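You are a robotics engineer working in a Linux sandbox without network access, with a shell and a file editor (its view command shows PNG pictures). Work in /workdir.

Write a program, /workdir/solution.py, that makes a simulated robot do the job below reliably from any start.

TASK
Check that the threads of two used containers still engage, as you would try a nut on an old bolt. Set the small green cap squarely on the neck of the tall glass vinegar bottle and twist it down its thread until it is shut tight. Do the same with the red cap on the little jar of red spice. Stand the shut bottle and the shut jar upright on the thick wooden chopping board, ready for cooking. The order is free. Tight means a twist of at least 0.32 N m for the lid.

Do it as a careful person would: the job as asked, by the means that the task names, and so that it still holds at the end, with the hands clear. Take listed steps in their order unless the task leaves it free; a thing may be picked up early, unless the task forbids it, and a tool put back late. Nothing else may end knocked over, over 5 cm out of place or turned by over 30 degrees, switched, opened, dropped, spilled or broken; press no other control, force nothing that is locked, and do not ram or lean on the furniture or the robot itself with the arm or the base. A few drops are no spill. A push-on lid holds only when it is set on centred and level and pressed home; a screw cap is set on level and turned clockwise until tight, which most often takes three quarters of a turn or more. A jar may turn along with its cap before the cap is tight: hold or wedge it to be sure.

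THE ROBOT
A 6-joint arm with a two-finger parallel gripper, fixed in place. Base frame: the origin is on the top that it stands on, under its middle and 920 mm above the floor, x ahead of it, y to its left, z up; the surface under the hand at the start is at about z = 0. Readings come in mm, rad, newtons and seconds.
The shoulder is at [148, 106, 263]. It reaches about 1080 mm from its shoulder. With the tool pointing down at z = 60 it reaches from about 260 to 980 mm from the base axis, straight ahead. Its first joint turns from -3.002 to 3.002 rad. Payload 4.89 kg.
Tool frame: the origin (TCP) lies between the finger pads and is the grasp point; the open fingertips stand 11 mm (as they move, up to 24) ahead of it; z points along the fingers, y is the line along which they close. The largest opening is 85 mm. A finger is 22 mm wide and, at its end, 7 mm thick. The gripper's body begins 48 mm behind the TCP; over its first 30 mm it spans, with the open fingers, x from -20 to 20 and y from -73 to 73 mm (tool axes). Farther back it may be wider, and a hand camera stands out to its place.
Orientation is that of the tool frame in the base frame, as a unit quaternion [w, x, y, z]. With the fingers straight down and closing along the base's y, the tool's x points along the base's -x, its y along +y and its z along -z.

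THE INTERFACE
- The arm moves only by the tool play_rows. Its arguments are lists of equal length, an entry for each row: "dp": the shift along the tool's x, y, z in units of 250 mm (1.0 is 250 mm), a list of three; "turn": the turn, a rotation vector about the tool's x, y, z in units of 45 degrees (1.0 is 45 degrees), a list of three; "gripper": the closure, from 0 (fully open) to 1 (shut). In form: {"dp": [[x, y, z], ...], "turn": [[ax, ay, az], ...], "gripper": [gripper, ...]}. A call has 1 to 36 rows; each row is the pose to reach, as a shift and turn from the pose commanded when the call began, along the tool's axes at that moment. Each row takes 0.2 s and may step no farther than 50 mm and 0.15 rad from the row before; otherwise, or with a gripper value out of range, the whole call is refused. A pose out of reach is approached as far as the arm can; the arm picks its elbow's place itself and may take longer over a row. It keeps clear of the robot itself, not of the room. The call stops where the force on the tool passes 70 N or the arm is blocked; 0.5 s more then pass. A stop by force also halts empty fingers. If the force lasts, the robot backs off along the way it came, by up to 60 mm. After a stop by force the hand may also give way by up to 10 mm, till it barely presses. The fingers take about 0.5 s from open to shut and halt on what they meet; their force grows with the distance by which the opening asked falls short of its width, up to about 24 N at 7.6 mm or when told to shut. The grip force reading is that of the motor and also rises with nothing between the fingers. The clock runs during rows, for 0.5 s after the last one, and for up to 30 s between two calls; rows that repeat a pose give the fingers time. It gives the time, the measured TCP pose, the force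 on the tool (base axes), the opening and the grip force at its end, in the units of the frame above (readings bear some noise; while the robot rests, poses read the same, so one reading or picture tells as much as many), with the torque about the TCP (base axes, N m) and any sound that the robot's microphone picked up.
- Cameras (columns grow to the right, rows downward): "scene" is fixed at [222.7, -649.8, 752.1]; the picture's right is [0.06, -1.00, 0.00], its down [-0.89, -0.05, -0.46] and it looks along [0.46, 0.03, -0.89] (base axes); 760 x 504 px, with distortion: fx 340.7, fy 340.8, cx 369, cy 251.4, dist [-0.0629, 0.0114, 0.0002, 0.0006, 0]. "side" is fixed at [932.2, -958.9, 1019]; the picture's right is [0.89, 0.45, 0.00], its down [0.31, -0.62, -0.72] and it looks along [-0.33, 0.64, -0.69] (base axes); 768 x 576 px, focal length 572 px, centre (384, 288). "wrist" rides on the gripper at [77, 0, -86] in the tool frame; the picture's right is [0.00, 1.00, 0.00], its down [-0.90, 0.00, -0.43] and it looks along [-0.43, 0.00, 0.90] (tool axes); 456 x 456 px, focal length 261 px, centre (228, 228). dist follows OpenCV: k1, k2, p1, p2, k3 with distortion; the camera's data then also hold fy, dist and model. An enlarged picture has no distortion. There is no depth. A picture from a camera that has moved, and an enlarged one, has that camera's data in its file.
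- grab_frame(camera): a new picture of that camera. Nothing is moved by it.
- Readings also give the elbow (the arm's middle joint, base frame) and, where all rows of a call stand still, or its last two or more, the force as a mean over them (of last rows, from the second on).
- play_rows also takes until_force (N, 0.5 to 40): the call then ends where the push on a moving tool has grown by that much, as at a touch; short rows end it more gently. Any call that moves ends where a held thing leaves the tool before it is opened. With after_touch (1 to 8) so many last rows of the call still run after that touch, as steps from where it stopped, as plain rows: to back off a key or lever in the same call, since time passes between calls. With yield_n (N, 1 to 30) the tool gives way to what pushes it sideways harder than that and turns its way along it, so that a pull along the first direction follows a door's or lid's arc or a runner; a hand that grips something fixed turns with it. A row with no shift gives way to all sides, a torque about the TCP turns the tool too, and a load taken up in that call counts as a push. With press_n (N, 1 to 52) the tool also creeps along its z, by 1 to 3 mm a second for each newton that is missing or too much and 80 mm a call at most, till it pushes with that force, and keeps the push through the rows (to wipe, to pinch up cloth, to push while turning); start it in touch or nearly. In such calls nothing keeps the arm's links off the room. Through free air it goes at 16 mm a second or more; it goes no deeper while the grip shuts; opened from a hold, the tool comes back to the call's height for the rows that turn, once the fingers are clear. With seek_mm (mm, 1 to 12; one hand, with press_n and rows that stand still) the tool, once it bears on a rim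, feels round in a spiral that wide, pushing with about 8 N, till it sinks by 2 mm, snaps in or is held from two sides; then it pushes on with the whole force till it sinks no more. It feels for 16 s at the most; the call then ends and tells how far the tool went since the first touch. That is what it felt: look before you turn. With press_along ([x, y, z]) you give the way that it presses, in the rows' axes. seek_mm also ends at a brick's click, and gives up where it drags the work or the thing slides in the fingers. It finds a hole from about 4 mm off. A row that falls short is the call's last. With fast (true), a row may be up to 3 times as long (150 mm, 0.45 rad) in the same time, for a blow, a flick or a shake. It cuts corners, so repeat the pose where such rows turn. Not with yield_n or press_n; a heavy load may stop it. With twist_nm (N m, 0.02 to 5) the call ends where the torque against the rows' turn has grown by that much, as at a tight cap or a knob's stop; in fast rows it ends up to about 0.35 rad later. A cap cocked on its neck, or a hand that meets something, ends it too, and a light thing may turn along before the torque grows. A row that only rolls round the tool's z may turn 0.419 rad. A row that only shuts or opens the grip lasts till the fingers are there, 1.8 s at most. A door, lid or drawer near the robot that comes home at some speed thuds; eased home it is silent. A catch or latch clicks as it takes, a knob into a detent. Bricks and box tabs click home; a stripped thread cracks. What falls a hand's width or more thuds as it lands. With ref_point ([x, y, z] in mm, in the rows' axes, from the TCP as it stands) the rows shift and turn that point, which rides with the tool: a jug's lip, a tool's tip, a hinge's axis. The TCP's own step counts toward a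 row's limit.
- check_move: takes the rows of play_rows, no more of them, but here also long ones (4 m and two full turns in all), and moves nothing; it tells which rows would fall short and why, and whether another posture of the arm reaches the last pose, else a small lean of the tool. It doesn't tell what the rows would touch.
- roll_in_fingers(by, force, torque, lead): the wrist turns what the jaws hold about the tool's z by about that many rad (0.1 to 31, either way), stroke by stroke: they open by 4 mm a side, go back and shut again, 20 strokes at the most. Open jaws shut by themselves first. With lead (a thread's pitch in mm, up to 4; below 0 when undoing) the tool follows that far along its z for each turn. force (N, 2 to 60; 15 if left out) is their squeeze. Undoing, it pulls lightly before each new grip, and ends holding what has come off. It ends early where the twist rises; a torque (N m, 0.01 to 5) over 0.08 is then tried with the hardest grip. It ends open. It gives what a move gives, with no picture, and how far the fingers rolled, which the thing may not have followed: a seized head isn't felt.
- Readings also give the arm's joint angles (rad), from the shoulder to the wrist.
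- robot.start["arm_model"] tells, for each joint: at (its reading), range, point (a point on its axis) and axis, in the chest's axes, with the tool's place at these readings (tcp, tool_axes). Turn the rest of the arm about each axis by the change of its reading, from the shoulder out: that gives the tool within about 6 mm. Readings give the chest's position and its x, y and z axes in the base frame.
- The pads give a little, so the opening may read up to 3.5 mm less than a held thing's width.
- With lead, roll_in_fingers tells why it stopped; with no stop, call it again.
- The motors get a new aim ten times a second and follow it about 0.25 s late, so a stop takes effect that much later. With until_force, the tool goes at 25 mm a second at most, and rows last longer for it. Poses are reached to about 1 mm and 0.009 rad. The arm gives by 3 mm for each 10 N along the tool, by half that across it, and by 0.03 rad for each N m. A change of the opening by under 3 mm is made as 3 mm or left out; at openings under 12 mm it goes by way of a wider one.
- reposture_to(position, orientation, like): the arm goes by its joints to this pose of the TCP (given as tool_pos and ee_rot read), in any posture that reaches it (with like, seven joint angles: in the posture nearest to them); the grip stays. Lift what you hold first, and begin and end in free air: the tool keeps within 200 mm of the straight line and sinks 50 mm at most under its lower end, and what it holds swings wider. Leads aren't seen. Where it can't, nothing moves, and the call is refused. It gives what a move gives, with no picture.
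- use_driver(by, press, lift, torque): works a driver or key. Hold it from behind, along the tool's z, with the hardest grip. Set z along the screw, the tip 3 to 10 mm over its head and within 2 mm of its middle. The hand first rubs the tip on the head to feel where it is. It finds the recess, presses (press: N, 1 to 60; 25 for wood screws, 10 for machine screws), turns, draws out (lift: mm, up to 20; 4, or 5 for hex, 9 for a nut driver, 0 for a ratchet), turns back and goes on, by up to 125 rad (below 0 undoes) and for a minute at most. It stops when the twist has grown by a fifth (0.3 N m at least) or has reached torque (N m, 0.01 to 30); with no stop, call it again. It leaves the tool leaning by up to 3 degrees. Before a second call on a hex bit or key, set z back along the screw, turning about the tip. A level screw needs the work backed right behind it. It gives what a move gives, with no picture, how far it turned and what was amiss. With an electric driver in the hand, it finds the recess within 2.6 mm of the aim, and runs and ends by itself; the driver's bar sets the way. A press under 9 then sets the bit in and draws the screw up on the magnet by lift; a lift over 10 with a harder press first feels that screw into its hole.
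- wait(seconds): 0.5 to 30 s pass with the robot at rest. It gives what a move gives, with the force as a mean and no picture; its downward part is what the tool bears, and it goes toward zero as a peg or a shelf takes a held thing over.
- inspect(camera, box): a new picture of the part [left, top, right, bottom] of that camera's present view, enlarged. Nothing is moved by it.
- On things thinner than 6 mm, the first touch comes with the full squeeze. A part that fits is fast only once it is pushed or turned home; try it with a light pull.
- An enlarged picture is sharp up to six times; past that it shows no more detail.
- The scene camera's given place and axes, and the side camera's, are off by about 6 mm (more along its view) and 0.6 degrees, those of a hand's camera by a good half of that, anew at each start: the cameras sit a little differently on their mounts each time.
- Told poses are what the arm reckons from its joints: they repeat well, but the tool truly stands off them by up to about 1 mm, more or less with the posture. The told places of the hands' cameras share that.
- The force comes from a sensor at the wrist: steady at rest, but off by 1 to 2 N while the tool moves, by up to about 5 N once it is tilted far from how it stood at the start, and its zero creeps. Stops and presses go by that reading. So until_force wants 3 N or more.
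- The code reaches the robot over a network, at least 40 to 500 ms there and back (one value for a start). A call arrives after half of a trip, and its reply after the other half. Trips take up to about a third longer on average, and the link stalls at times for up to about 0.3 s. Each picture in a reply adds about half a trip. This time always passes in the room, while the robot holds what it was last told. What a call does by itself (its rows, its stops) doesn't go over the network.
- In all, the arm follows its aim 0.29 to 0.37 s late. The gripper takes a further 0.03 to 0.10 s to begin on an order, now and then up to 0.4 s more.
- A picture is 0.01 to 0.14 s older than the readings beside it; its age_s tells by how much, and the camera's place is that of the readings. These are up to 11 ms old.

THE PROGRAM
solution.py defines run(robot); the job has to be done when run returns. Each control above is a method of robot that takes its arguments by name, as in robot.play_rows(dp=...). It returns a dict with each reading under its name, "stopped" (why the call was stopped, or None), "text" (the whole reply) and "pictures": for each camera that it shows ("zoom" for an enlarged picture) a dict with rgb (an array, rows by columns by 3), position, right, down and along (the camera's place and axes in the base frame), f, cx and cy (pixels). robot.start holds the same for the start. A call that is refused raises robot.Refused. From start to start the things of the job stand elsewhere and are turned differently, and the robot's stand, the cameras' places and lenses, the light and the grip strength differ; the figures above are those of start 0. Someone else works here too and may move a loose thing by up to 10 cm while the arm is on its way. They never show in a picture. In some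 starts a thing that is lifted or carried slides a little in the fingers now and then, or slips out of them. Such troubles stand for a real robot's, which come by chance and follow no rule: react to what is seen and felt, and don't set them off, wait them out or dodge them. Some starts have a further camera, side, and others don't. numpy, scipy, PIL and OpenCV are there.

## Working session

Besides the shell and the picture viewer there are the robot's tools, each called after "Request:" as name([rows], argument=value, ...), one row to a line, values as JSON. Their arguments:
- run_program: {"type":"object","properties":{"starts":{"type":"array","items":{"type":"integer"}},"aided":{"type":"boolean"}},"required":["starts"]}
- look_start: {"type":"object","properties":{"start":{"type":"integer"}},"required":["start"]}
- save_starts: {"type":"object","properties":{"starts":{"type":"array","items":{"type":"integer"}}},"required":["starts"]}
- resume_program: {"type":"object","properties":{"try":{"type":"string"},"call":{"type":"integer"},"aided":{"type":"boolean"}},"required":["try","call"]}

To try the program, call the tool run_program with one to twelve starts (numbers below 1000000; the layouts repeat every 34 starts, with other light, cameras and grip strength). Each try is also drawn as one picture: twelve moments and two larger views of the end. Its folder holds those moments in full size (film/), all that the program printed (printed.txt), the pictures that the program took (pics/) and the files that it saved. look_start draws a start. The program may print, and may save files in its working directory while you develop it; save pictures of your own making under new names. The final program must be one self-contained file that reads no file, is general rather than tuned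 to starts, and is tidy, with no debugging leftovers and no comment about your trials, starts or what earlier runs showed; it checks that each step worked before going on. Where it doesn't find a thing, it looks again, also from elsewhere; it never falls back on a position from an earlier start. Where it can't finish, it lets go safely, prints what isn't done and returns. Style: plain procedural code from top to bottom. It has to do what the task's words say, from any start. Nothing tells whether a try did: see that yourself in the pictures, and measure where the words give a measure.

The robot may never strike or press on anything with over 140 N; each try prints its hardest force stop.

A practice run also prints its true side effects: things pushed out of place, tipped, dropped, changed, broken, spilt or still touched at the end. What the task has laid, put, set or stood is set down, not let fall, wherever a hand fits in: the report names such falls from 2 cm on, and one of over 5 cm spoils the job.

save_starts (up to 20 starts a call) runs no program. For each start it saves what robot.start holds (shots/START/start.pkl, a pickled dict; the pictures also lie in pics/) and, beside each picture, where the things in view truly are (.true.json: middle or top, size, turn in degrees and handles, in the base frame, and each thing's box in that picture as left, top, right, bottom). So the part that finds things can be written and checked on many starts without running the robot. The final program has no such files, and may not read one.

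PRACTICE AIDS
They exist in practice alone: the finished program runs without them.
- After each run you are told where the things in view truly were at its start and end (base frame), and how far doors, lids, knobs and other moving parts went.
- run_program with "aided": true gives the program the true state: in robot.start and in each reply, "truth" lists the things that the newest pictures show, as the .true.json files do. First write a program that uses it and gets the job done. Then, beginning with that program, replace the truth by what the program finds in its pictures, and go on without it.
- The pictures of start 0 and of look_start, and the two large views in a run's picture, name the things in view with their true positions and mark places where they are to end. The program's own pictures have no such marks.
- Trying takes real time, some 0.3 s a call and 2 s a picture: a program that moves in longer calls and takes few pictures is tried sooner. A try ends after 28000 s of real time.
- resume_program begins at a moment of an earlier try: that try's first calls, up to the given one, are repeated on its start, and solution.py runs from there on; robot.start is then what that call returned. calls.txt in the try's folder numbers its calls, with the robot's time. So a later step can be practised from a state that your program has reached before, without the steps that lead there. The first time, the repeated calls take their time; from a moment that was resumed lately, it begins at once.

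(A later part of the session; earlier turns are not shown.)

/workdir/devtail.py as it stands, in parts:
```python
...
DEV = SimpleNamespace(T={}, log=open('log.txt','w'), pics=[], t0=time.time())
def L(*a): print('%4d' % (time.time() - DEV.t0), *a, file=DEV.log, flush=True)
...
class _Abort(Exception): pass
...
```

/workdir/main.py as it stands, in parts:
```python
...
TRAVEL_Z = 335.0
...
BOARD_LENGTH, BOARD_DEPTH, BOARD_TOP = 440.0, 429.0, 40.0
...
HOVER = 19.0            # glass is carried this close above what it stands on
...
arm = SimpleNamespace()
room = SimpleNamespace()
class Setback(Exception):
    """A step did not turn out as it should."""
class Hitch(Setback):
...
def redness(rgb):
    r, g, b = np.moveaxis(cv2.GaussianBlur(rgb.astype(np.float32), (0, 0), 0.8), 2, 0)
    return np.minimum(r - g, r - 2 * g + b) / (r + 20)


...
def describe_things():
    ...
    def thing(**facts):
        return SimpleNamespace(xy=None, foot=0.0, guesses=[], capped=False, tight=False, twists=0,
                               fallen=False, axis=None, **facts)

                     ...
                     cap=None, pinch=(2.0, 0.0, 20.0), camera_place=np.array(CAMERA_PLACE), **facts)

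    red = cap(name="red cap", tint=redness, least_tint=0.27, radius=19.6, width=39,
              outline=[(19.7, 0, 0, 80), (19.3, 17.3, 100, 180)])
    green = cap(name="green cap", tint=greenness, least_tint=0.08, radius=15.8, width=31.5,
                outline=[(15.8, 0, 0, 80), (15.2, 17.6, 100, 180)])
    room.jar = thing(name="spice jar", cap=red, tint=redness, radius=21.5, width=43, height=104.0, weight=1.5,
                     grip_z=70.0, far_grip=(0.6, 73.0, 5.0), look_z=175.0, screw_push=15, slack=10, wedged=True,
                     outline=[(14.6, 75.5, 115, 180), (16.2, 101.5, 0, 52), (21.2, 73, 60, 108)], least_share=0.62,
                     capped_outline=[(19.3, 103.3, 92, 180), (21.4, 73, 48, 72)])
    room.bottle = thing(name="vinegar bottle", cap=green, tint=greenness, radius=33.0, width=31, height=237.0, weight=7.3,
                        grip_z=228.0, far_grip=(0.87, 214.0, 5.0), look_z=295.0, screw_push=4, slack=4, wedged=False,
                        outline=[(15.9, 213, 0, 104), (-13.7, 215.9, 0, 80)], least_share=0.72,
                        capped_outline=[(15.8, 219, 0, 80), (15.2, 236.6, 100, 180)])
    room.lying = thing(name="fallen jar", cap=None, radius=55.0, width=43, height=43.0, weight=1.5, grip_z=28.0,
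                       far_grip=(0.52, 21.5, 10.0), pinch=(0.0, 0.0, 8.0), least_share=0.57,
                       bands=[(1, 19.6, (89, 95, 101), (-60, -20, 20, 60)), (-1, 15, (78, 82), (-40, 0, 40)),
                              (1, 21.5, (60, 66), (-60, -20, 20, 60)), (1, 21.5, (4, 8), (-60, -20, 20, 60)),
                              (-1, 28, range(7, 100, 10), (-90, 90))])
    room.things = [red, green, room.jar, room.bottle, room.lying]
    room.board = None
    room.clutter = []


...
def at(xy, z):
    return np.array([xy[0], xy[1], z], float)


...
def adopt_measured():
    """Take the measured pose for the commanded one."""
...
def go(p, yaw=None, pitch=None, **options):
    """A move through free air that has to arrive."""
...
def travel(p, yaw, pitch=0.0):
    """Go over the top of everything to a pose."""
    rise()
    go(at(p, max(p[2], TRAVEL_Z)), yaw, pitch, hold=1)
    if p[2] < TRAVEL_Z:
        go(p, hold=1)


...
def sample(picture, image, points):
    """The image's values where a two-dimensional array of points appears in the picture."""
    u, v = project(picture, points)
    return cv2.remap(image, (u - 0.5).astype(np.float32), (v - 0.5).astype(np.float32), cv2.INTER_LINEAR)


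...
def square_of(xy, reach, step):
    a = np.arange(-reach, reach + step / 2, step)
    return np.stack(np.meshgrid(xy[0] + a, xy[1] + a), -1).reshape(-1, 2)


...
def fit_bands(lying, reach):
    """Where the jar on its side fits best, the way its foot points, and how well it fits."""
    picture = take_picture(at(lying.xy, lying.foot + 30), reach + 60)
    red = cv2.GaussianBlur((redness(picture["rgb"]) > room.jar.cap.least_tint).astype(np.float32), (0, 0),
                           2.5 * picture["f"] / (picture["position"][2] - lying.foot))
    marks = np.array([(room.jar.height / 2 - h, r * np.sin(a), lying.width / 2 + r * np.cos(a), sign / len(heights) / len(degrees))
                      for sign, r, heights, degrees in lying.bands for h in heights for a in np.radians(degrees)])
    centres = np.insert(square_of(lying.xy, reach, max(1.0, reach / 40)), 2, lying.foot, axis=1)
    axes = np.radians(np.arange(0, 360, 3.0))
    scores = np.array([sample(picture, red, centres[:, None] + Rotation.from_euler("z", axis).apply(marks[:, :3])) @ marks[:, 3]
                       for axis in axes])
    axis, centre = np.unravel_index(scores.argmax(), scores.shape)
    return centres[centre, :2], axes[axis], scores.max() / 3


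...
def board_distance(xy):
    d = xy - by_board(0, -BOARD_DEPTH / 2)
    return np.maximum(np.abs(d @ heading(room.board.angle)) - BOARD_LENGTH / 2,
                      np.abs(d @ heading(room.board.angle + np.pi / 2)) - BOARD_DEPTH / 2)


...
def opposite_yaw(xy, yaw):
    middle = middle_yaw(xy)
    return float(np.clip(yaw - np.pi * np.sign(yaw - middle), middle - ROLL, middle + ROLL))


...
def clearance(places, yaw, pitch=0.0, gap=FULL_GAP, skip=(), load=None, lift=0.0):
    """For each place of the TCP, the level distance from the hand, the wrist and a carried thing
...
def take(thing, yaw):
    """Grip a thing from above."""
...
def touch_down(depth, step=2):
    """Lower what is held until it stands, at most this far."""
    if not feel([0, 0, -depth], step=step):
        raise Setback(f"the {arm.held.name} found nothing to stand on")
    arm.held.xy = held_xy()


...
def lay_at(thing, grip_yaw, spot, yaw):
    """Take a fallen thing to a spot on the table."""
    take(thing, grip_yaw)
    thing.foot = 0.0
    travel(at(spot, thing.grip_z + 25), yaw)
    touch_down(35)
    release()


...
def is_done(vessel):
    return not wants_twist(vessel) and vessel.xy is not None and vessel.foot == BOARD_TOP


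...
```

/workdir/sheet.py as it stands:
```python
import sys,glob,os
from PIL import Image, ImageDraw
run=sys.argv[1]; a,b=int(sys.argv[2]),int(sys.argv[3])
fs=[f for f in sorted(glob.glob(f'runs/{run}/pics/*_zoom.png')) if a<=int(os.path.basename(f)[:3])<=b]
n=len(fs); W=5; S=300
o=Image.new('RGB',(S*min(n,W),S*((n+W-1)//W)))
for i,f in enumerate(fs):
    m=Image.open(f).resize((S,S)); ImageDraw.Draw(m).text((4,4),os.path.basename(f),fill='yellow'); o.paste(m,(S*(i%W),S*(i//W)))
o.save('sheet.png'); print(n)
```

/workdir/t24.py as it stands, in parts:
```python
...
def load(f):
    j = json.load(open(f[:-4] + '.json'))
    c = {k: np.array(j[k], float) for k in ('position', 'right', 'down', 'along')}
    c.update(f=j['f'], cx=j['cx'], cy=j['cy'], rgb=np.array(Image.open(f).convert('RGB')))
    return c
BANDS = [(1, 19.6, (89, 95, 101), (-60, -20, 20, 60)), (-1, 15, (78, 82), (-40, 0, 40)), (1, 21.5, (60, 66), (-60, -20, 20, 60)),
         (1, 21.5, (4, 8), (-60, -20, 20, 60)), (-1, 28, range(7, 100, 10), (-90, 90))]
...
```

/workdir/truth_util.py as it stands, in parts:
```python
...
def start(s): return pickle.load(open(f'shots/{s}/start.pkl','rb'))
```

```bash
cd /workdir; ./lg 155 "fit_bands|close_on|release|turning|SETB|!!|feel|quarter" 210 | head -70; python sheet.py 054_start155 190 250
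```

```text
 70 17 fit_bands reach 80 [447. -60.] axis 3 score 2.41 foot 0 z 335 | jar [448, -59, 22] t90 cap [404, -60, 22]
 78 19 fit_bands reach 20 [446. -61.] axis 3 score 2.36 foot 0 z 335 | jar [448, -59, 22] t90 cap [404, -60, 22]
 108 23 turning_spot (([490., -50.]), np.float64(-0.43047087160376685))
 132 27 fit_bands reach 30 [447. -58.] axis 3 score 2.35 foot 0 z 335 | jar [448, -59, 22] t90 cap [404, -60, 22]
 139 29 fit_bands reach 16 [447. -59.] axis 0 score 1.95 foot 0 z 83 | jar [448, -59, 22] t90 cap [404, -60, 22]
 153 33 close_on fallen jar gap 42.9 f 37.7 p [447.6 -59.7 27.7] 
 178 37 feel True [490.1 -50.8 27.8] F [0.1, 0.1, 0.7]
 184 39 release spi [489, -50, 22] t90 red [530, -69, 22] t90
 196 43 fit_bands reach 16 [490.1 -50.8] axis 156 score 1.97 foot 0 z 83 | jar [489, -50, 22] t90 cap [530, -69, 22]
 196 43 stand_up SETBACK Setback the fallen jar does not lie as it was put down
 270 62 fit_bands reach 80 [493. -51.] axis 153 score 2.14 foot 0 z 335 | jar [489, -50, 22] t90 cap [530, -69, 22]
 276 64 fit_bands reach 20 [492. -53.] axis 156 score 2.17 foot 0 z 335 | jar [489, -50, 22] t90 cap [530, -69, 22]
 301 68 turning_spot (([490., -50.]), np.float64(-0.43047087160376685))
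 316 71 fit_bands reach 30 [491. -52.] axis 156 score 2.28 foot 0 z 335 | jar [489, -50, 22] t90 cap [530, -69, 22]
 324 73 fit_bands reach 16 [491. -51.] axis 156 score 1.97 foot 0 z 83 | jar [489, -50, 22] t90 cap [530, -69, 22]
 338 77 close_on fallen jar gap 42.3 f 37.7 p [491.4 -51.9 27.9] 
 354 81 feel True [490.6 -50.7 28.4] F [-0.1, -0.4, 0.5]
 360 83 release spi [488, -50, 22] t90 red [528, -69, 22] t90
 371 86 fit_bands reach 16 [489.6 -50.7] axis 156 score 1.97 foot 0 z 83 | jar [488, -50, 22] t90 cap [528, -69, 22]
 371 86 stand_up SETBACK Setback the fallen jar does not lie as it was put down
 455 105 fit_bands reach 80 [491. -54.] axis 156 score 2.18 foot 0 z 335 | jar [488, -50, 22] t90 cap [528, -69, 22]
 463 107 fit_bands reach 20 [490. -54.] axis 156 score 2.26 foot 0 z 335 | jar [488, -50, 22] t90 cap [528, -69, 22]
 489 111 turning_spot (([490., -50.]), np.float64(-0.43047087160376685))
 502 114 fit_bands reach 30 [489. -52.] axis 156 score 2.28 foot 0 z 335 | jar [488, -50, 22] t90 cap [528, -69, 22]
 510 116 fit_bands reach 16 [489. -51.] axis 156 score 1.99 foot 0 z 83 | jar [488, -50, 22] t90 cap [528, -69, 22]
 525 120 close_on fallen jar gap 42 f 37 p [489.3 -50.6 27.8] 
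 544 124 feel True [490. -49.8 28. ] F [-0.2, -0.3, 1.3]
 554 126 release spi [487, -52, 22] t90 red [527, -71, 22] t90
 564 129 fit_bands reach 16 [488. -53.8] axis 156 score 1.96 foot 0 z 83 | jar [487, -52, 22] t90 cap [527, -71, 22]
 564 129 stand_up SETBACK Setback the fallen jar does not lie as it was put down
 650 149 fit_bands reach 80 [489. -56.] axis 156 score 2.15 foot 0 z 335 | jar [487, -52, 22] t90 cap [527, -71, 22]
 660 151 fit_bands reach 20 [490. -56.] axis 156 score 2.20 foot 0 z 335 | jar [487, -52, 22] t90 cap [527, -71, 22]
 688 155 turning_spot (([490., -50.]), np.float64(-0.43047087160376685))
 699 158 fit_bands reach 30 [488. -55.] axis 156 score 2.27 foot 0 z 335 | jar [487, -52, 22] t90 cap [527, -71, 22]
 706 160 fit_bands reach 16 [488. -54.] axis 156 score 1.92 foot 0 z 83 | jar [487, -52, 22] t90 cap [527, -71, 22]
 721 164 close_on fallen jar gap 42.9 f 37.4 p [487.8 -52.8 27.9] 
 738 168 feel True [489.4 -48.8 29.4] F [0.2, -0.3, -1.1]
 743 170 release spi [489, -48, 21] t90 red [529, -66, 21] t90
 758 173 fit_bands reach 16 [489.4 -48.8] axis 156 score 1.94 foot 0 z 83 | jar [489, -48, 21] t90 cap [529, -66, 21]
 758 173 stand_up SETBACK Setback the fallen jar does not lie as it was put down
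 845 193 fit_bands reach 80 [491. -52.] axis 156 score 2.19 foot 0 z 335 | jar [489, -48, 21] t90 cap [529, -66, 21]
 852 195 fit_bands reach 20 [491. -52.] axis 156 score 2.24 foot 0 z 335 | jar [489, -48, 21] t90 cap [529, -66, 21]
 879 199 turning_spot (([490., -50.]), np.float64(-0.43047087160376685))
 892 202 fit_bands reach 30 [490. -50.] axis 156 score 2.25 foot 0 z 335 | jar [489, -48, 21] t90 cap [529, -66, 21]
 901 204 fit_bands reach 16 [490. -49.] axis 156 score 1.95 foot 0 z 83 | jar [489, -48, 21] t90 cap [529, -66, 21]
 916 208 close_on fallen jar gap 41.5 f 36.7 p [489.8 -49.6 27.8] 
 936 212 feel True [489.9 -50.4 27.8] F [0.4, -0.1, -0.1]
 943 214 release spi [489, -50, 21] t90 red [529, -69, 21] t90
 958 217 fit_bands reach 16 [488.9 -50.4] axis 156 score 1.93 foot 0 z 83 | jar [489, -50, 21] t90 cap [529, -69, 21]
 958 217 stand_up SETBACK Setback the fallen jar does not lie as it was put down
1038 235 fit_bands reach 80 [492. -53.] axis 156 score 2.19 foot 0 z 335 | jar [489, -50, 21] t90 cap [529, -69, 21]
1046 237 fit_bands reach 20 [491. -54.] axis 156 score 2.23 foot 0 z 335 | jar [489, -50, 21] t90 cap [529, -69, 21]
1076 241 turning_spot (([490., -50.]), np.float64(-0.43047087160376685))
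1088 244 fit_bands reach 30 [490. -52.] axis 156 score 2.23 foot 0 z 335 | jar [489, -50, 21] t90 cap [529, -69, 21]
1096 246 fit_bands reach 16 [489. -51.] axis 156 score 1.94 foot 0 z 83 | jar [489, -50, 21] t90 cap [529, -69, 21]
1109 250 close_on fallen jar gap 41.2 f 37.7 p [489.1 -50.7 28. ] 
1129 254 feel True [489.4 -49.9 35.1] F [0.1, -0.1, 0.1]
1136 256 release spi [489, -50, 21] t90 red [530, -68, 21] t90
1152 259 fit_bands reach 16 [490.4 -49.9] axis 156 score 1.93 foot 0 z 83 | jar [489, -50, 21] t90 cap [530, -68, 21]
1152 259 stand_up SETBACK Setback the fallen jar does not lie as it was put down
1233 278 fit_bands reach 80 [492. -53.] axis 156 score 2.23 foot 0 z 335 | jar [489, -50, 21] t90 cap [530, -68, 21]
1241 280 fit_bands reach 20 [492. -53.] axis 156 score 2.26 foot 0 z 335 | jar [489, -50, 21] t90 cap [530, -68, 21]
1268 284 turning_spot (([490., -50.]), np.float64(-0.43047087160376685))
1279 287 fit_bands reach 30 [491. -52.] axis 156 score 2.27 foot 0 z 335 | jar [489, -50, 21] t90 cap [530, -68, 21]
1292 290 fit_bands reach 16 [490. -50.] axis 156 score 1.96 foot 0 z 83 | jar [489, -50, 21] t90 cap [530, -68, 21]
1310 294 close_on fallen jar gap 41.2 f 37.1 p [490.4 -50.3 28.4] 
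1314 !! 295 time_s: 774.9 | tool_pos: [490, -50.1, 200.7] | ee_rot: [0.003, 0.21, 0.978, -0.001] | ft_force: [0.3, 0.1, -1.1] | moment: [0.01, 0.01, 0.03] | finger_gap: 0 | grip_force: 30.9 | joint angles: [-0.
1314 295 move SETBACK Setback the fallen jar slipped out of the fingers
1314 295 stand_up SETBACK Setback the fallen jar slipped out of the fingers
1397 314 fit_bands reach 80 [501. -70.] axis 156 score 2.23 foot 0 z 335 | jar [498, -66, 22] t90 cap [539, -84, 22]
9
```

View /workdir/sheet.png

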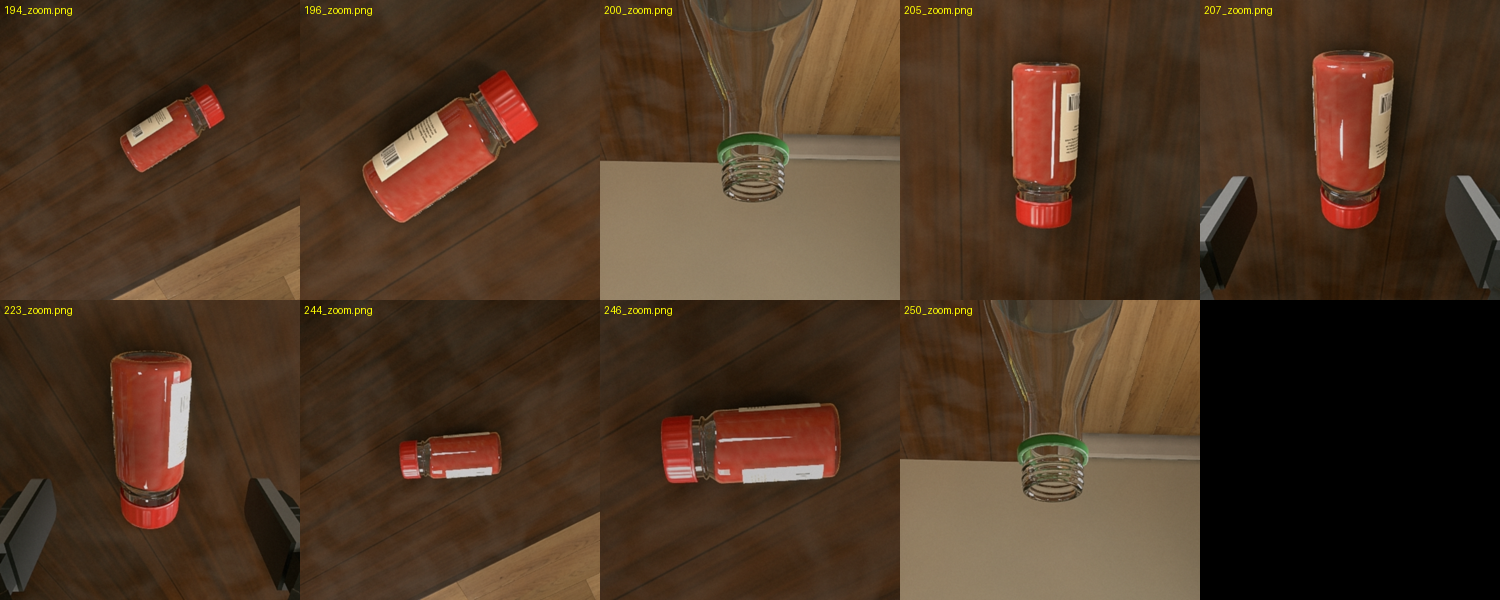

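```bash
cd /workdir; python - <<'EOF'
s = open('main.py').read()
def rep(a, b, n=1):
    global s
    assert s.count(a) == n, (a, s.count(a))
    s = s.replace(a, b)
rep("yaw - np.pi * np.sign(yaw - middle)", "yaw - np.copysign(np.pi, yaw - middle)")
rep('''    """Take a fallen thing to a spot on the table."""
    take(thing, grip_yaw)
    thing.foot = 0.0
    travel(at(spot, thing.grip_z + 25), yaw)
    touch_down(35)
''', '''    """Take a fallen thing to a spot on the table, low if the way is clear."""
    take(thing, grip_yaw)
    thing.foot, lift = 0.0, BOARD_TOP + HOVER
    free = min(clearance(at(pose, thing.grip_z + lift), pose[2], gap=thing.width, load=thing, lift=lift)[0]
               for pose in np.linspace([*thing.xy, grip_yaw], [*spot, yaw], 25))
    go(at(arm.p, thing.grip_z + lift if free > 10 else TRAVEL_Z))
    go(at(spot, arm.p[2]), yaw, hold=1)
    go(at(spot, thing.grip_z + 25), hold=1)
    touch_down(35)
''')
open('main.py', 'w').write(s)
EOF
cat > exp11.py <<'EOF'

_describe = describe_things
def describe_things():
    _describe(); room.jar.capped = room.jar.tight = True
    DEV.limit = arm.reply['time_s'] + 230
_finish = finish
def finish(v):
    if v is room.bottle: raise _Abort()
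    _finish(v)
EOF
./mke exp11.py
```

```text
(no output)
```

Request:
resume_program(try="052_start155", call=143, aided=true)

```text
start 155: the program ran to its end; ended at 470 s after 123 calls; force stops 0; side effects: spice jar is still touched; picture: runs/055_start155/film.png
truly, at the start (base frame, mm): vinegar bottle middle [1090.0, 50.0, 117.0], turned -122.0 degrees; spice jar middle [643.0, -69.0, 50.0], turned 25.0 degrees; chopping board middle [422.0, -460.0, 20.0], turned 180.0 degrees; glass water bowl middle [432.0, -460.0, 83.0], turned -180.0 degrees; peeled potato middle [569.0, -340.0, 63.0], turned -161.0 degrees
truly, at the end (base frame, mm): vinegar bottle middle [1090.0, 50.0, 117.0], turned -122.0 degrees; spice jar middle [450.0, -291.0, 90.0], turned 81.0 degrees; chopping board middle [421.0, -462.0, 20.0], turned -180.0 degrees; lid middle [450.0, -292.0, 135.0], turned 55.0 degrees; peeled potato middle [568.0, -342.0, 63.0], turned -161.0 degrees; glass water bowl middle [431.0, -462.0, 83.0], turned -180.0 degrees; potato middle [84.0, -375.0, 72.0], turned 136.0 degrees; potato middle [95.0, -448.0, 88.0], turned -85.0 degrees; lid middle [780.0, -100.0, 9.0], turned 180.0 degrees; woven placemat middle [853.0, -441.0, 1.0], its own corners [[1048.0, -201.0, 1.0], [658.0, -201.0, 1.0], [658.0, -681.0, 1.0], [1048.0, -681.0, 1.0]], 100% lying open; potato middle [43.0, -475.0, 77.0], turned 123.0 degrees
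truly, parts that move: cloth drawer slides from 0 (shut) to 350 (open) mm: 0 at the start, 0 to 0 on the way, 0 at the end
Trying again: the fallen jar slipped out of the fingers
DEV ABORT
```

```bash
cd /workdir; ./lg 155 "fit_bands|close_on|release|turning|SETB|!!|feel|quarter|stand" 210 | head -50
```

```text
 69 17 fit_bands reach 80 [446. -60.] axis 3 score 2.33 foot 0 z 335 | jar [448, -59, 22] t90 cap [404, -60, 22]
 77 19 fit_bands reach 20 [447. -61.] axis 3 score 2.36 foot 0 z 335 | jar [448, -59, 22] t90 cap [404, -60, 22]
 102 23 turning_spot (([490., -50.]), np.float64(-0.43047087160376685))
 122 27 fit_bands reach 30 [447. -58.] axis 3 score 2.31 foot 0 z 335 | jar [448, -59, 22] t90 cap [404, -60, 22]
 132 29 fit_bands reach 16 [447. -59.] axis 0 score 1.96 foot 0 z 83 | jar [448, -59, 22] t90 cap [404, -60, 22]
 151 33 close_on fallen jar gap 42.9 f 37.7 p [447.4 -58.9 27.8] 
 154 !! 34 time_s: 300.5 | tool_pos: [447, -58.7, 86.5] | ee_rot: [0.002, 1, 0.027, 0.002] | ft_force: [0, -0.2, -1] | moment: [0.02, -0.02, 0.02] | finger_gap: 8.4 | grip_force: 3.8 | joint angles: [-0.499, 0.
 154 34 move SETBACK Setback the fallen jar slipped out of the fingers
 154 34 stand_up SETBACK Setback the fallen jar slipped out of the fingers
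 236 53 fit_bands reach 80 [456. -1.] axis 3 score 2.02 foot 0 z 335 | jar [456, 1, 22] t90 cap [412, -1, 22]
 244 55 fit_bands reach 20 [455. -2.] axis 3 score 2.23 foot 0 z 335 | jar [456, 1, 22] t90 cap [412, -1, 22]
 267 59 turning_spot (([490., -10.]), np.float64(-0.34006874484767685))
 292 63 fit_bands reach 30 [455. 2.] axis 3 score 2.18 foot 0 z 335 | jar [456, 1, 22] t90 cap [412, -1, 22]
 300 65 fit_bands reach 16 [455. 1.] axis 0 score 1.79 foot 0 z 83 | jar [456, 1, 22] t90 cap [412, -1, 22]
 313 69 close_on fallen jar gap 41.5 f 37.7 p [454.7 0.9 28.3] 
 324 73 feel True [489.9 -9.9 36.5] F [-0.2, 0.3, 0]
 331 75 release spi [492, -1, 22] t90 red [448, 3, 22] t90
 354 81 fit_bands reach 16 [487.9 -0.9] axis 354 score 1.45 foot 0 z 83 | jar [492, -1, 22] t90 cap [448, 3, 22]
 362 84 fit_bands reach 30 [488.9 -1.9] axis 354 score 2.12 foot 0 z 335 | jar [492, -1, 22] t90 cap [448, 3, 22]
 374 87 fit_bands reach 10 [487.9 -0.9] axis 354 score 1.44 foot 0 z 83 | jar [492, -1, 22] t90 cap [448, 3, 22]
 392 92 close_on fallen jar gap 41.5 f 38 p [483.9 0.9 28.7] 
 409 95 feel True [494.5 -3.6 59.6] F [1, 3, 4.1]
 414 97 release spi [488, -1, 50] t0 red [488, -1, 95] t0
 414 97 quarter_turn fallen jar [487.9 -0.9] {'centre': [488, -1, 50], 'tilt': 0}
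 438 102 stand_up [487.9 -0.9] jar [488, -1, 50] t0 cap [488, -1, 95] t=423
 479 113 close_on spice jar gap 42.9 f 37.6 p [487.2 0.7 70.7] true [487, -1, 50] t0 cap [487, -1, 95] t0 turned 26
 514 120 feel True [449.6 -212.6 70.6] F [0.3, 0.1, 0.8]
```

```bash
cd /workdir; python sheet.py 055_start155 235 300
```

```text
10
```

View /workdir/sheet.png

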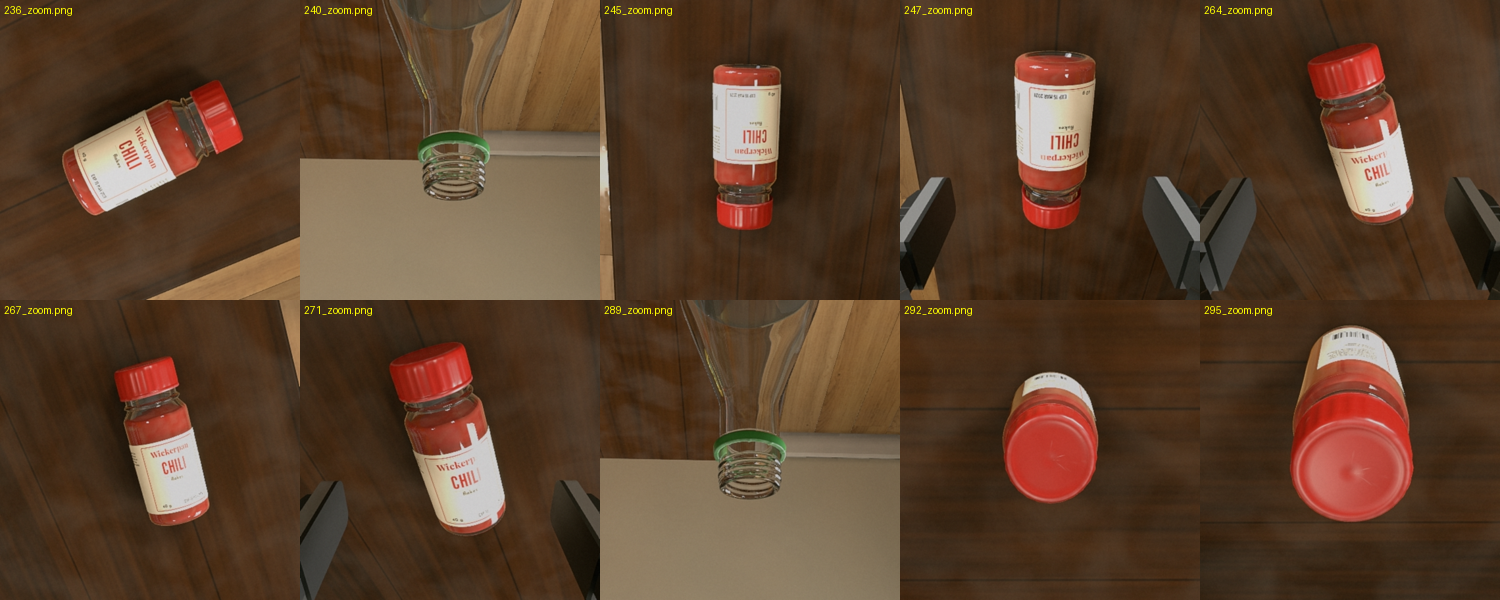

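```bash
cd /workdir; cat > t27.py <<'EOF'
from t24 import load, glob, np, cv2, redness, square_of, sample, Rotation
def fit(picture, xy, foot, reach, blur, BANDS):
    red = cv2.GaussianBlur((redness(picture["rgb"]) > 0.27).astype(np.float32), (0, 0), blur * picture["f"] / (picture["position"][2] - foot))
    marks = np.array([(52 - h, r * np.sin(a), 21.5 + r * np.cos(a), sign / len(hs) / len(degs)) for sign, r, hs, degs in BANDS for h in hs for a in np.radians(degs)])
    centres = square_of(xy, reach, max(1.0, reach / 40))
    centres = np.c_[centres, np.full(len(centres), foot)]
    angles = np.radians(np.arange(0, 360, 3.0))
    scores = np.array([sample(picture, red, centres[:, None] + Rotation.from_euler('z', a).apply(marks[:, :3])) @ marks[:, 3] for a in angles])
    a, c = np.unravel_index(scores.argmax(), scores.shape)
    rev = scores[(np.abs((angles - angles[a] + np.pi) % (2 * np.pi) - np.pi) > 1)].max()
    return centres[c, :2], np.degrees(angles[a]), scores.max(), rev
B0 = [(1, 19.6, (89, 95, 101), (-60, -20, 20, 60)), (-1, 15, (78, 82), (-40, 0, 40)), (1, 21.5, (60, 66), (-60, -20, 20, 60)),
         (1, 21.5, (4, 8), (-60, -20, 20, 60)), (-1, 28, range(7, 100, 10), (-90, 90))]
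B1 = [(1, 19.6, (90, 95, 100), (-60, -20, 20, 60)), (-1, 15, (78, 81), (-40, 0, 40)), (1, 21.5, (61, 66), (-60, -20, 20, 60)),
         (1, 21.5, (5, 7), (-60, -20, 20, 60)), (-1, 26, range(7, 100, 10), (-90, 90))]
S = [('055_start155', n, xy) for n, xy in ((236, (455, 0)), (245, (455, 0)), (247, (455, 0)), (264, (490, 0)), (267, (490, 0)), (292, (488, 0)), (295, (488, 0)))]
S += [('054_start155', n, xy) for n, xy in ((196, (447, -59)), (207, (447, -59)), (223, (490, -50)), (246, (490, -50)))]
S += [('046_start134', 197, (550, -134))]
for run, n, xy in S:
    p = load(f'runs/{run}/pics/{n}_zoom.png')
    print(run[:3], n, int(p['position'][2]), ' | '.join('%s %3d %.2f r%.2f' % fit(p, np.array(xy, float), 0.0, 16 if n not in (292, 295) else 60, b, B) for b, B in ((2.5, B0), (1.5, B0), (1.5, B1), (1.0, B1))))
EOF
python t27.py
```

```text
055 236 420 [456.   0.]   3 2.22 r1.28 | [456.  -1.]   3 2.58 r1.38 | [456.  -1.]   3 2.72 r1.46 | [456.  -1.]   3 2.87 r1.56
055 245 420 [454.   2.]   3 2.17 r1.31 | [454.   2.]   3 2.48 r1.41 | [454.   2.]   3 2.61 r1.45 | [455.   2.]   3 2.77 r1.51
055 247 168 [456.   1.]   0 1.77 r1.33 | [455.   2.]   0 2.07 r1.45 | [455.   2.]   0 2.20 r1.55 | [455.   1.]   0 2.34 r1.63
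055 264 168 [488.   0.] 354 1.42 r0.94 | [489.  -1.] 354 1.72 r0.97 | [488.   0.] 354 1.89 r0.98 | [488.   0.] 354 2.10 r1.00
055 267 420 [490.  -1.] 354 2.10 r1.19 | [490.  -1.] 357 2.46 r1.28 | [490.  -1.] 354 2.59 r1.35 | [490.  -1.] 354 2.75 r1.43
055 292 420 [504.5  33. ] 248 0.99 r0.98 | [497.  36.] 258 1.00 r1.00 | [492.5  40.5] 264 1.00 r0.99 | [492.5  42. ] 264 1.00 r1.00
055 295 229 [485.  -9.] 282 1.40 r1.30 | [486.5  -9. ] 279 1.50 r1.43 | [483.5  -7.5] 270 1.39 r1.30 | [483.5  -7.5] 270 1.44 r1.38
054 196 420 [447. -60.]   3 2.36 r1.38 | [447. -60.]   3 2.67 r1.59 | [447. -60.]   3 2.77 r1.64 | [447. -60.]   3 2.90 r1.76
054 207 167 [448. -58.]   0 1.94 r1.12 | [447. -58.]   3 2.18 r1.24 | [447. -58.]   0 2.26 r1.32 | [447. -58.]   3 2.38 r1.41
054 223 168 [491. -50.] 156 1.95 r1.14 | [491. -50.] 156 2.18 r1.28 | [491. -50.] 156 2.25 r1.37 | [491. -50.] 156 2.38 r1.50
054 246 420 [492. -52.] 156 2.18 r1.10 | [492. -52.] 156 2.47 r1.24 | [492. -52.] 156 2.52 r1.28 | [492. -52.] 156 2.63 r1.36
046 197 419 [ 551. -135.] 273 2.43 r1.42 | [ 551. -135.] 273 2.72 r1.58 | [ 551. -135.] 273 2.74 r1.52 | [ 551. -135.] 273 2.84 r1.64
```

```bash
cd /workdir; python - <<'EOF'
s = open('main.py').read()
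def rep(a, b, n=1):
    global s
    assert s.count(a) == n, (a, s.count(a))
    s = s.replace(a, b)
rep('''least_share=0.57,
                       bands=[(1, 19.6, (89, 95, 101), (-60, -20, 20, 60)), (-1, 15, (78, 82), (-40, 0, 40)),
                              (1, 21.5, (60, 66), (-60, -20, 20, 60)), (1, 21.5, (4, 8), (-60, -20, 20, 60)),
                              (-1, 28, range(7, 100, 10), (-90, 90))])''', '''least_share=0.62,
                       bands=[(1, 19.6, (90, 95, 100), (-60, -20, 20, 60)), (-1, 15, (78, 81), (-40, 0, 40)),
                              (1, 21.5, (61, 66), (-60, -20, 20, 60)), (1, 21.5, (5, 7), (-60, -20, 20, 60)),
                              (-1, 26, range(7, 100, 10), (-90, 90))])''')
rep('2.5 * picture["f"] / (picture["position"][2] - lying.foot)', '1.2 * picture["f"] / (picture["position"][2] - lying.foot)')
rep('max(1.0, reach / 40)', 'max(1.0, reach / 50)')
open('main.py', 'w').write(s)
import json, glob
for st in range(34):
    fs = glob.glob(f'shots/{st}/**/*.true.json', recursive=True)
    T = {}
    for f in fs:
        j = json.load(open(f))
        for t in (j if isinstance(j, list) else j.get('things', j.get('truth', []))):
            T[t['name']] = t
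    print(st, T.get('spice jar', {}).get('centre'), T.get('vinegar bottle', {}).get('centre'), end=' | ')
EOF
```

```text
0 [573.0, -82.0, 50.0] [1021.0, 5.0, 117.0] | 1 [667.0, 4.0, 50.0] [896.0, -61.0, 117.0] | 2 [675.0, 52.0, 50.0] [960.0, 85.0, 117.0] | 3 [425.0, -10.0, 50.0] [922.0, -94.0, 117.0] | 4 [882.0, -39.0, 50.0] [965.0, 111.0, 117.0] | 5 [515.0, 127.0, 50.0] [1064.0, 48.0, 117.0] | 6 [636.0, -157.0, 50.0] [1058.0, -44.0, 117.0] | 7 [824.0, -2.0, 50.0] [940.0, -45.0, 117.0] | 8 [693.0, -9.0, 50.0] [1085.0, -131.0, 117.0] | 9 [497.0, 81.0, 50.0] [708.0, -61.0, 117.0] | 10 [617.0, 103.0, 50.0] [1067.0, 6.0, 117.0] | 11 [573.0, -185.0, 50.0] [789.0, -9.0, 117.0] | 12 [811.0, 60.0, 50.0] [900.0, -137.0, 117.0] | 13 [844.0, 12.0, 50.0] [1027.0, -16.0, 117.0] | 14 [678.0, 54.0, 50.0] [919.0, -71.0, 117.0] | 15 [638.0, -106.0, 50.0] [704.0, -23.0, 117.0] | 16 [463.0, -180.0, 50.0] [789.0, 66.0, 117.0] | 17 [635.0, -75.0, 50.0] [925.0, 39.0, 117.0] | 18 [721.0, 64.0, 50.0] [1030.0, 9.0, 117.0] | 19 [643.0, -69.0, 50.0] [1090.0, 50.0, 117.0] | 20 [644.0, 62.0, 50.0] [871.0, 30.0, 117.0] | 21 [491.0, -25.0, 50.0] [1112.0, -6.0, 117.0] | 22 [755.0, -162.0, 50.0] [850.0, -8.0, 117.0] | 23 [623.0, -53.0, 50.0] [1087.0, -119.0, 117.0] | 24 [519.0, -35.0, 50.0] [1013.0, -138.0, 117.0] | 25 [410.0, -58.0, 50.0] [1024.0, -146.0, 117.0] | 26 [520.0, 103.0, 50.0] [1093.0, -22.0, 117.0] | 27 [484.0, 29.0, 50.0] [811.0, -65.0, 117.0] | 28 [667.0, -6.0, 50.0] [921.0, 33.0, 117.0] | 29 [476.0, -53.0, 50.0] [914.0, -141.0, 117.0] | 30 [691.0, 76.0, 50.0] [940.0, -140.0, 117.0] | 31 [704.0, -149.0, 50.0] [740.0, 20.0, 117.0] | 32 [547.0, -58.0, 50.0] [755.0, 40.0, 117.0] | 33 [565.0, 28.0, 50.0] [1071.0, -11.0, 117.0] | 
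```

```bash
cd /workdir; cat > exp12.py <<'EOF'

FAULT = SimpleNamespace(done=False, when=None, kick=False, tilt=None, only=None)
_move = move
def move(*a, **k):
    r = _move(*a, **k)
    if not FAULT.done and arm.held and FAULT.when and FAULT.when():
        FAULT.done = True
        L('FAULT drop', arm.held.name, arm.p)
        DEV.limit = arm.reply['time_s'] + 330
        z = [[0, 0, 0]]
        steps = [(np.array(FAULT.tilt) * i / 5).tolist() for i in range(1, 6)] if FAULT.tilt else None
        if steps: arm.robot.play_rows(dp=z * 5, turn=steps, gripper=[1] * 5)
        arm.robot.play_rows(dp=[[0.03, 0.02, 0], [0.06, 0.04, 0]] if FAULT.kick else z * 2, turn=z * 2, gripper=[0 if steps else 1 - (arm.held.width + 14) / 85] * 2)
        arm.robot.wait(seconds=1.0)
        if steps:
            arm.robot.play_rows(dp=[[0, 0, -0.12], [0, 0, -0.24]], turn=z * 2, gripper=[0] * 2)
            arm.robot.play_rows(dp=z * 5, turn=(-np.array(steps)).tolist(), gripper=[0] * 5)
        arm.reply = arm.robot.play_rows(dp=z, turn=z, gripper=[0 if FAULT.tilt == (0, 0, 0) else 1]); adopt_measured()
        arm.reply['text'] += ' left the tool'
        raise Setback(f"the {arm.held.name} slipped out of the fingers")
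    return r

def near(t, d): return t.xy is not None and np.linalg.norm(arm.p[:2] - t.xy) < d
_finish = finish
def finish(v):
    if (v is room.bottle) == FAULT.only: _finish(v); L('FINISHED', v.name, is_done(v)); raise _Abort()

_run2 = run
def run(robot):
    T = {t['name']: t for t in robot.start['truth']}
    x, y = T['spice jar']['centre'][:2]
    cases = {(573, -82): ('red_travel', None), (675, 52): ('green_travel', None), (617, 103): ('red_over_kick', None), (844, 12): ('green_over_kick', None),
             (497, 81): ('jar_high', (0, 0.8, 0)), (573, -185): ('jar_high', (0.7, 0, 0)), (638, -106): ('jar_high', (-0.5, 0.6, 0)), (547, -58): ('jar_high', (0, -0.8, 0)),
             (484, 29): ('jar_board', (0.7, 0, 0)), (463, -180): ('jar_board', (-0.4, 0.6, 0)), (491, -25): ('jar_carry', (0.3, 0.7, 0)), (519, -35): ('jar_high', (0, 0, 0))}
    case, FAULT.tilt = cases[min(cases, key=lambda k: abs(k[0] - x) + abs(k[1] - y))]; L('CASE', case, FAULT.tilt)
    red = lambda: arm.held is room.things[0]; green = lambda: arm.held is room.things[1]
    FAULT.kick = 'kick' in case or 'travel' in case
    FAULT.only = 'green' in case
    FAULT.when = {'red_travel': lambda: red() and arm.p[2] > 330, 'red_over': lambda: red() and near(room.jar, 5) and arm.p[2] < 180,
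        'green_travel': lambda: green() and arm.p[2] > 330, 'green_over': lambda: green() and near(room.bottle, 5) and arm.p[2] < 300,
        'jar_high': lambda: arm.held is room.jar and arm.p[2] > 120, 'jar_carry': lambda: arm.held is room.jar and room.jar.capped and arm.p[2] > 85,
        'jar_board': lambda: arm.held is room.jar and arm.p[2] > 120 and board_distance(arm.p[:2]) < 0}.get(case.replace('_kick', ''))
    _run2(robot)
EOF
./mke exp12.py
```

```text
(no output)
```

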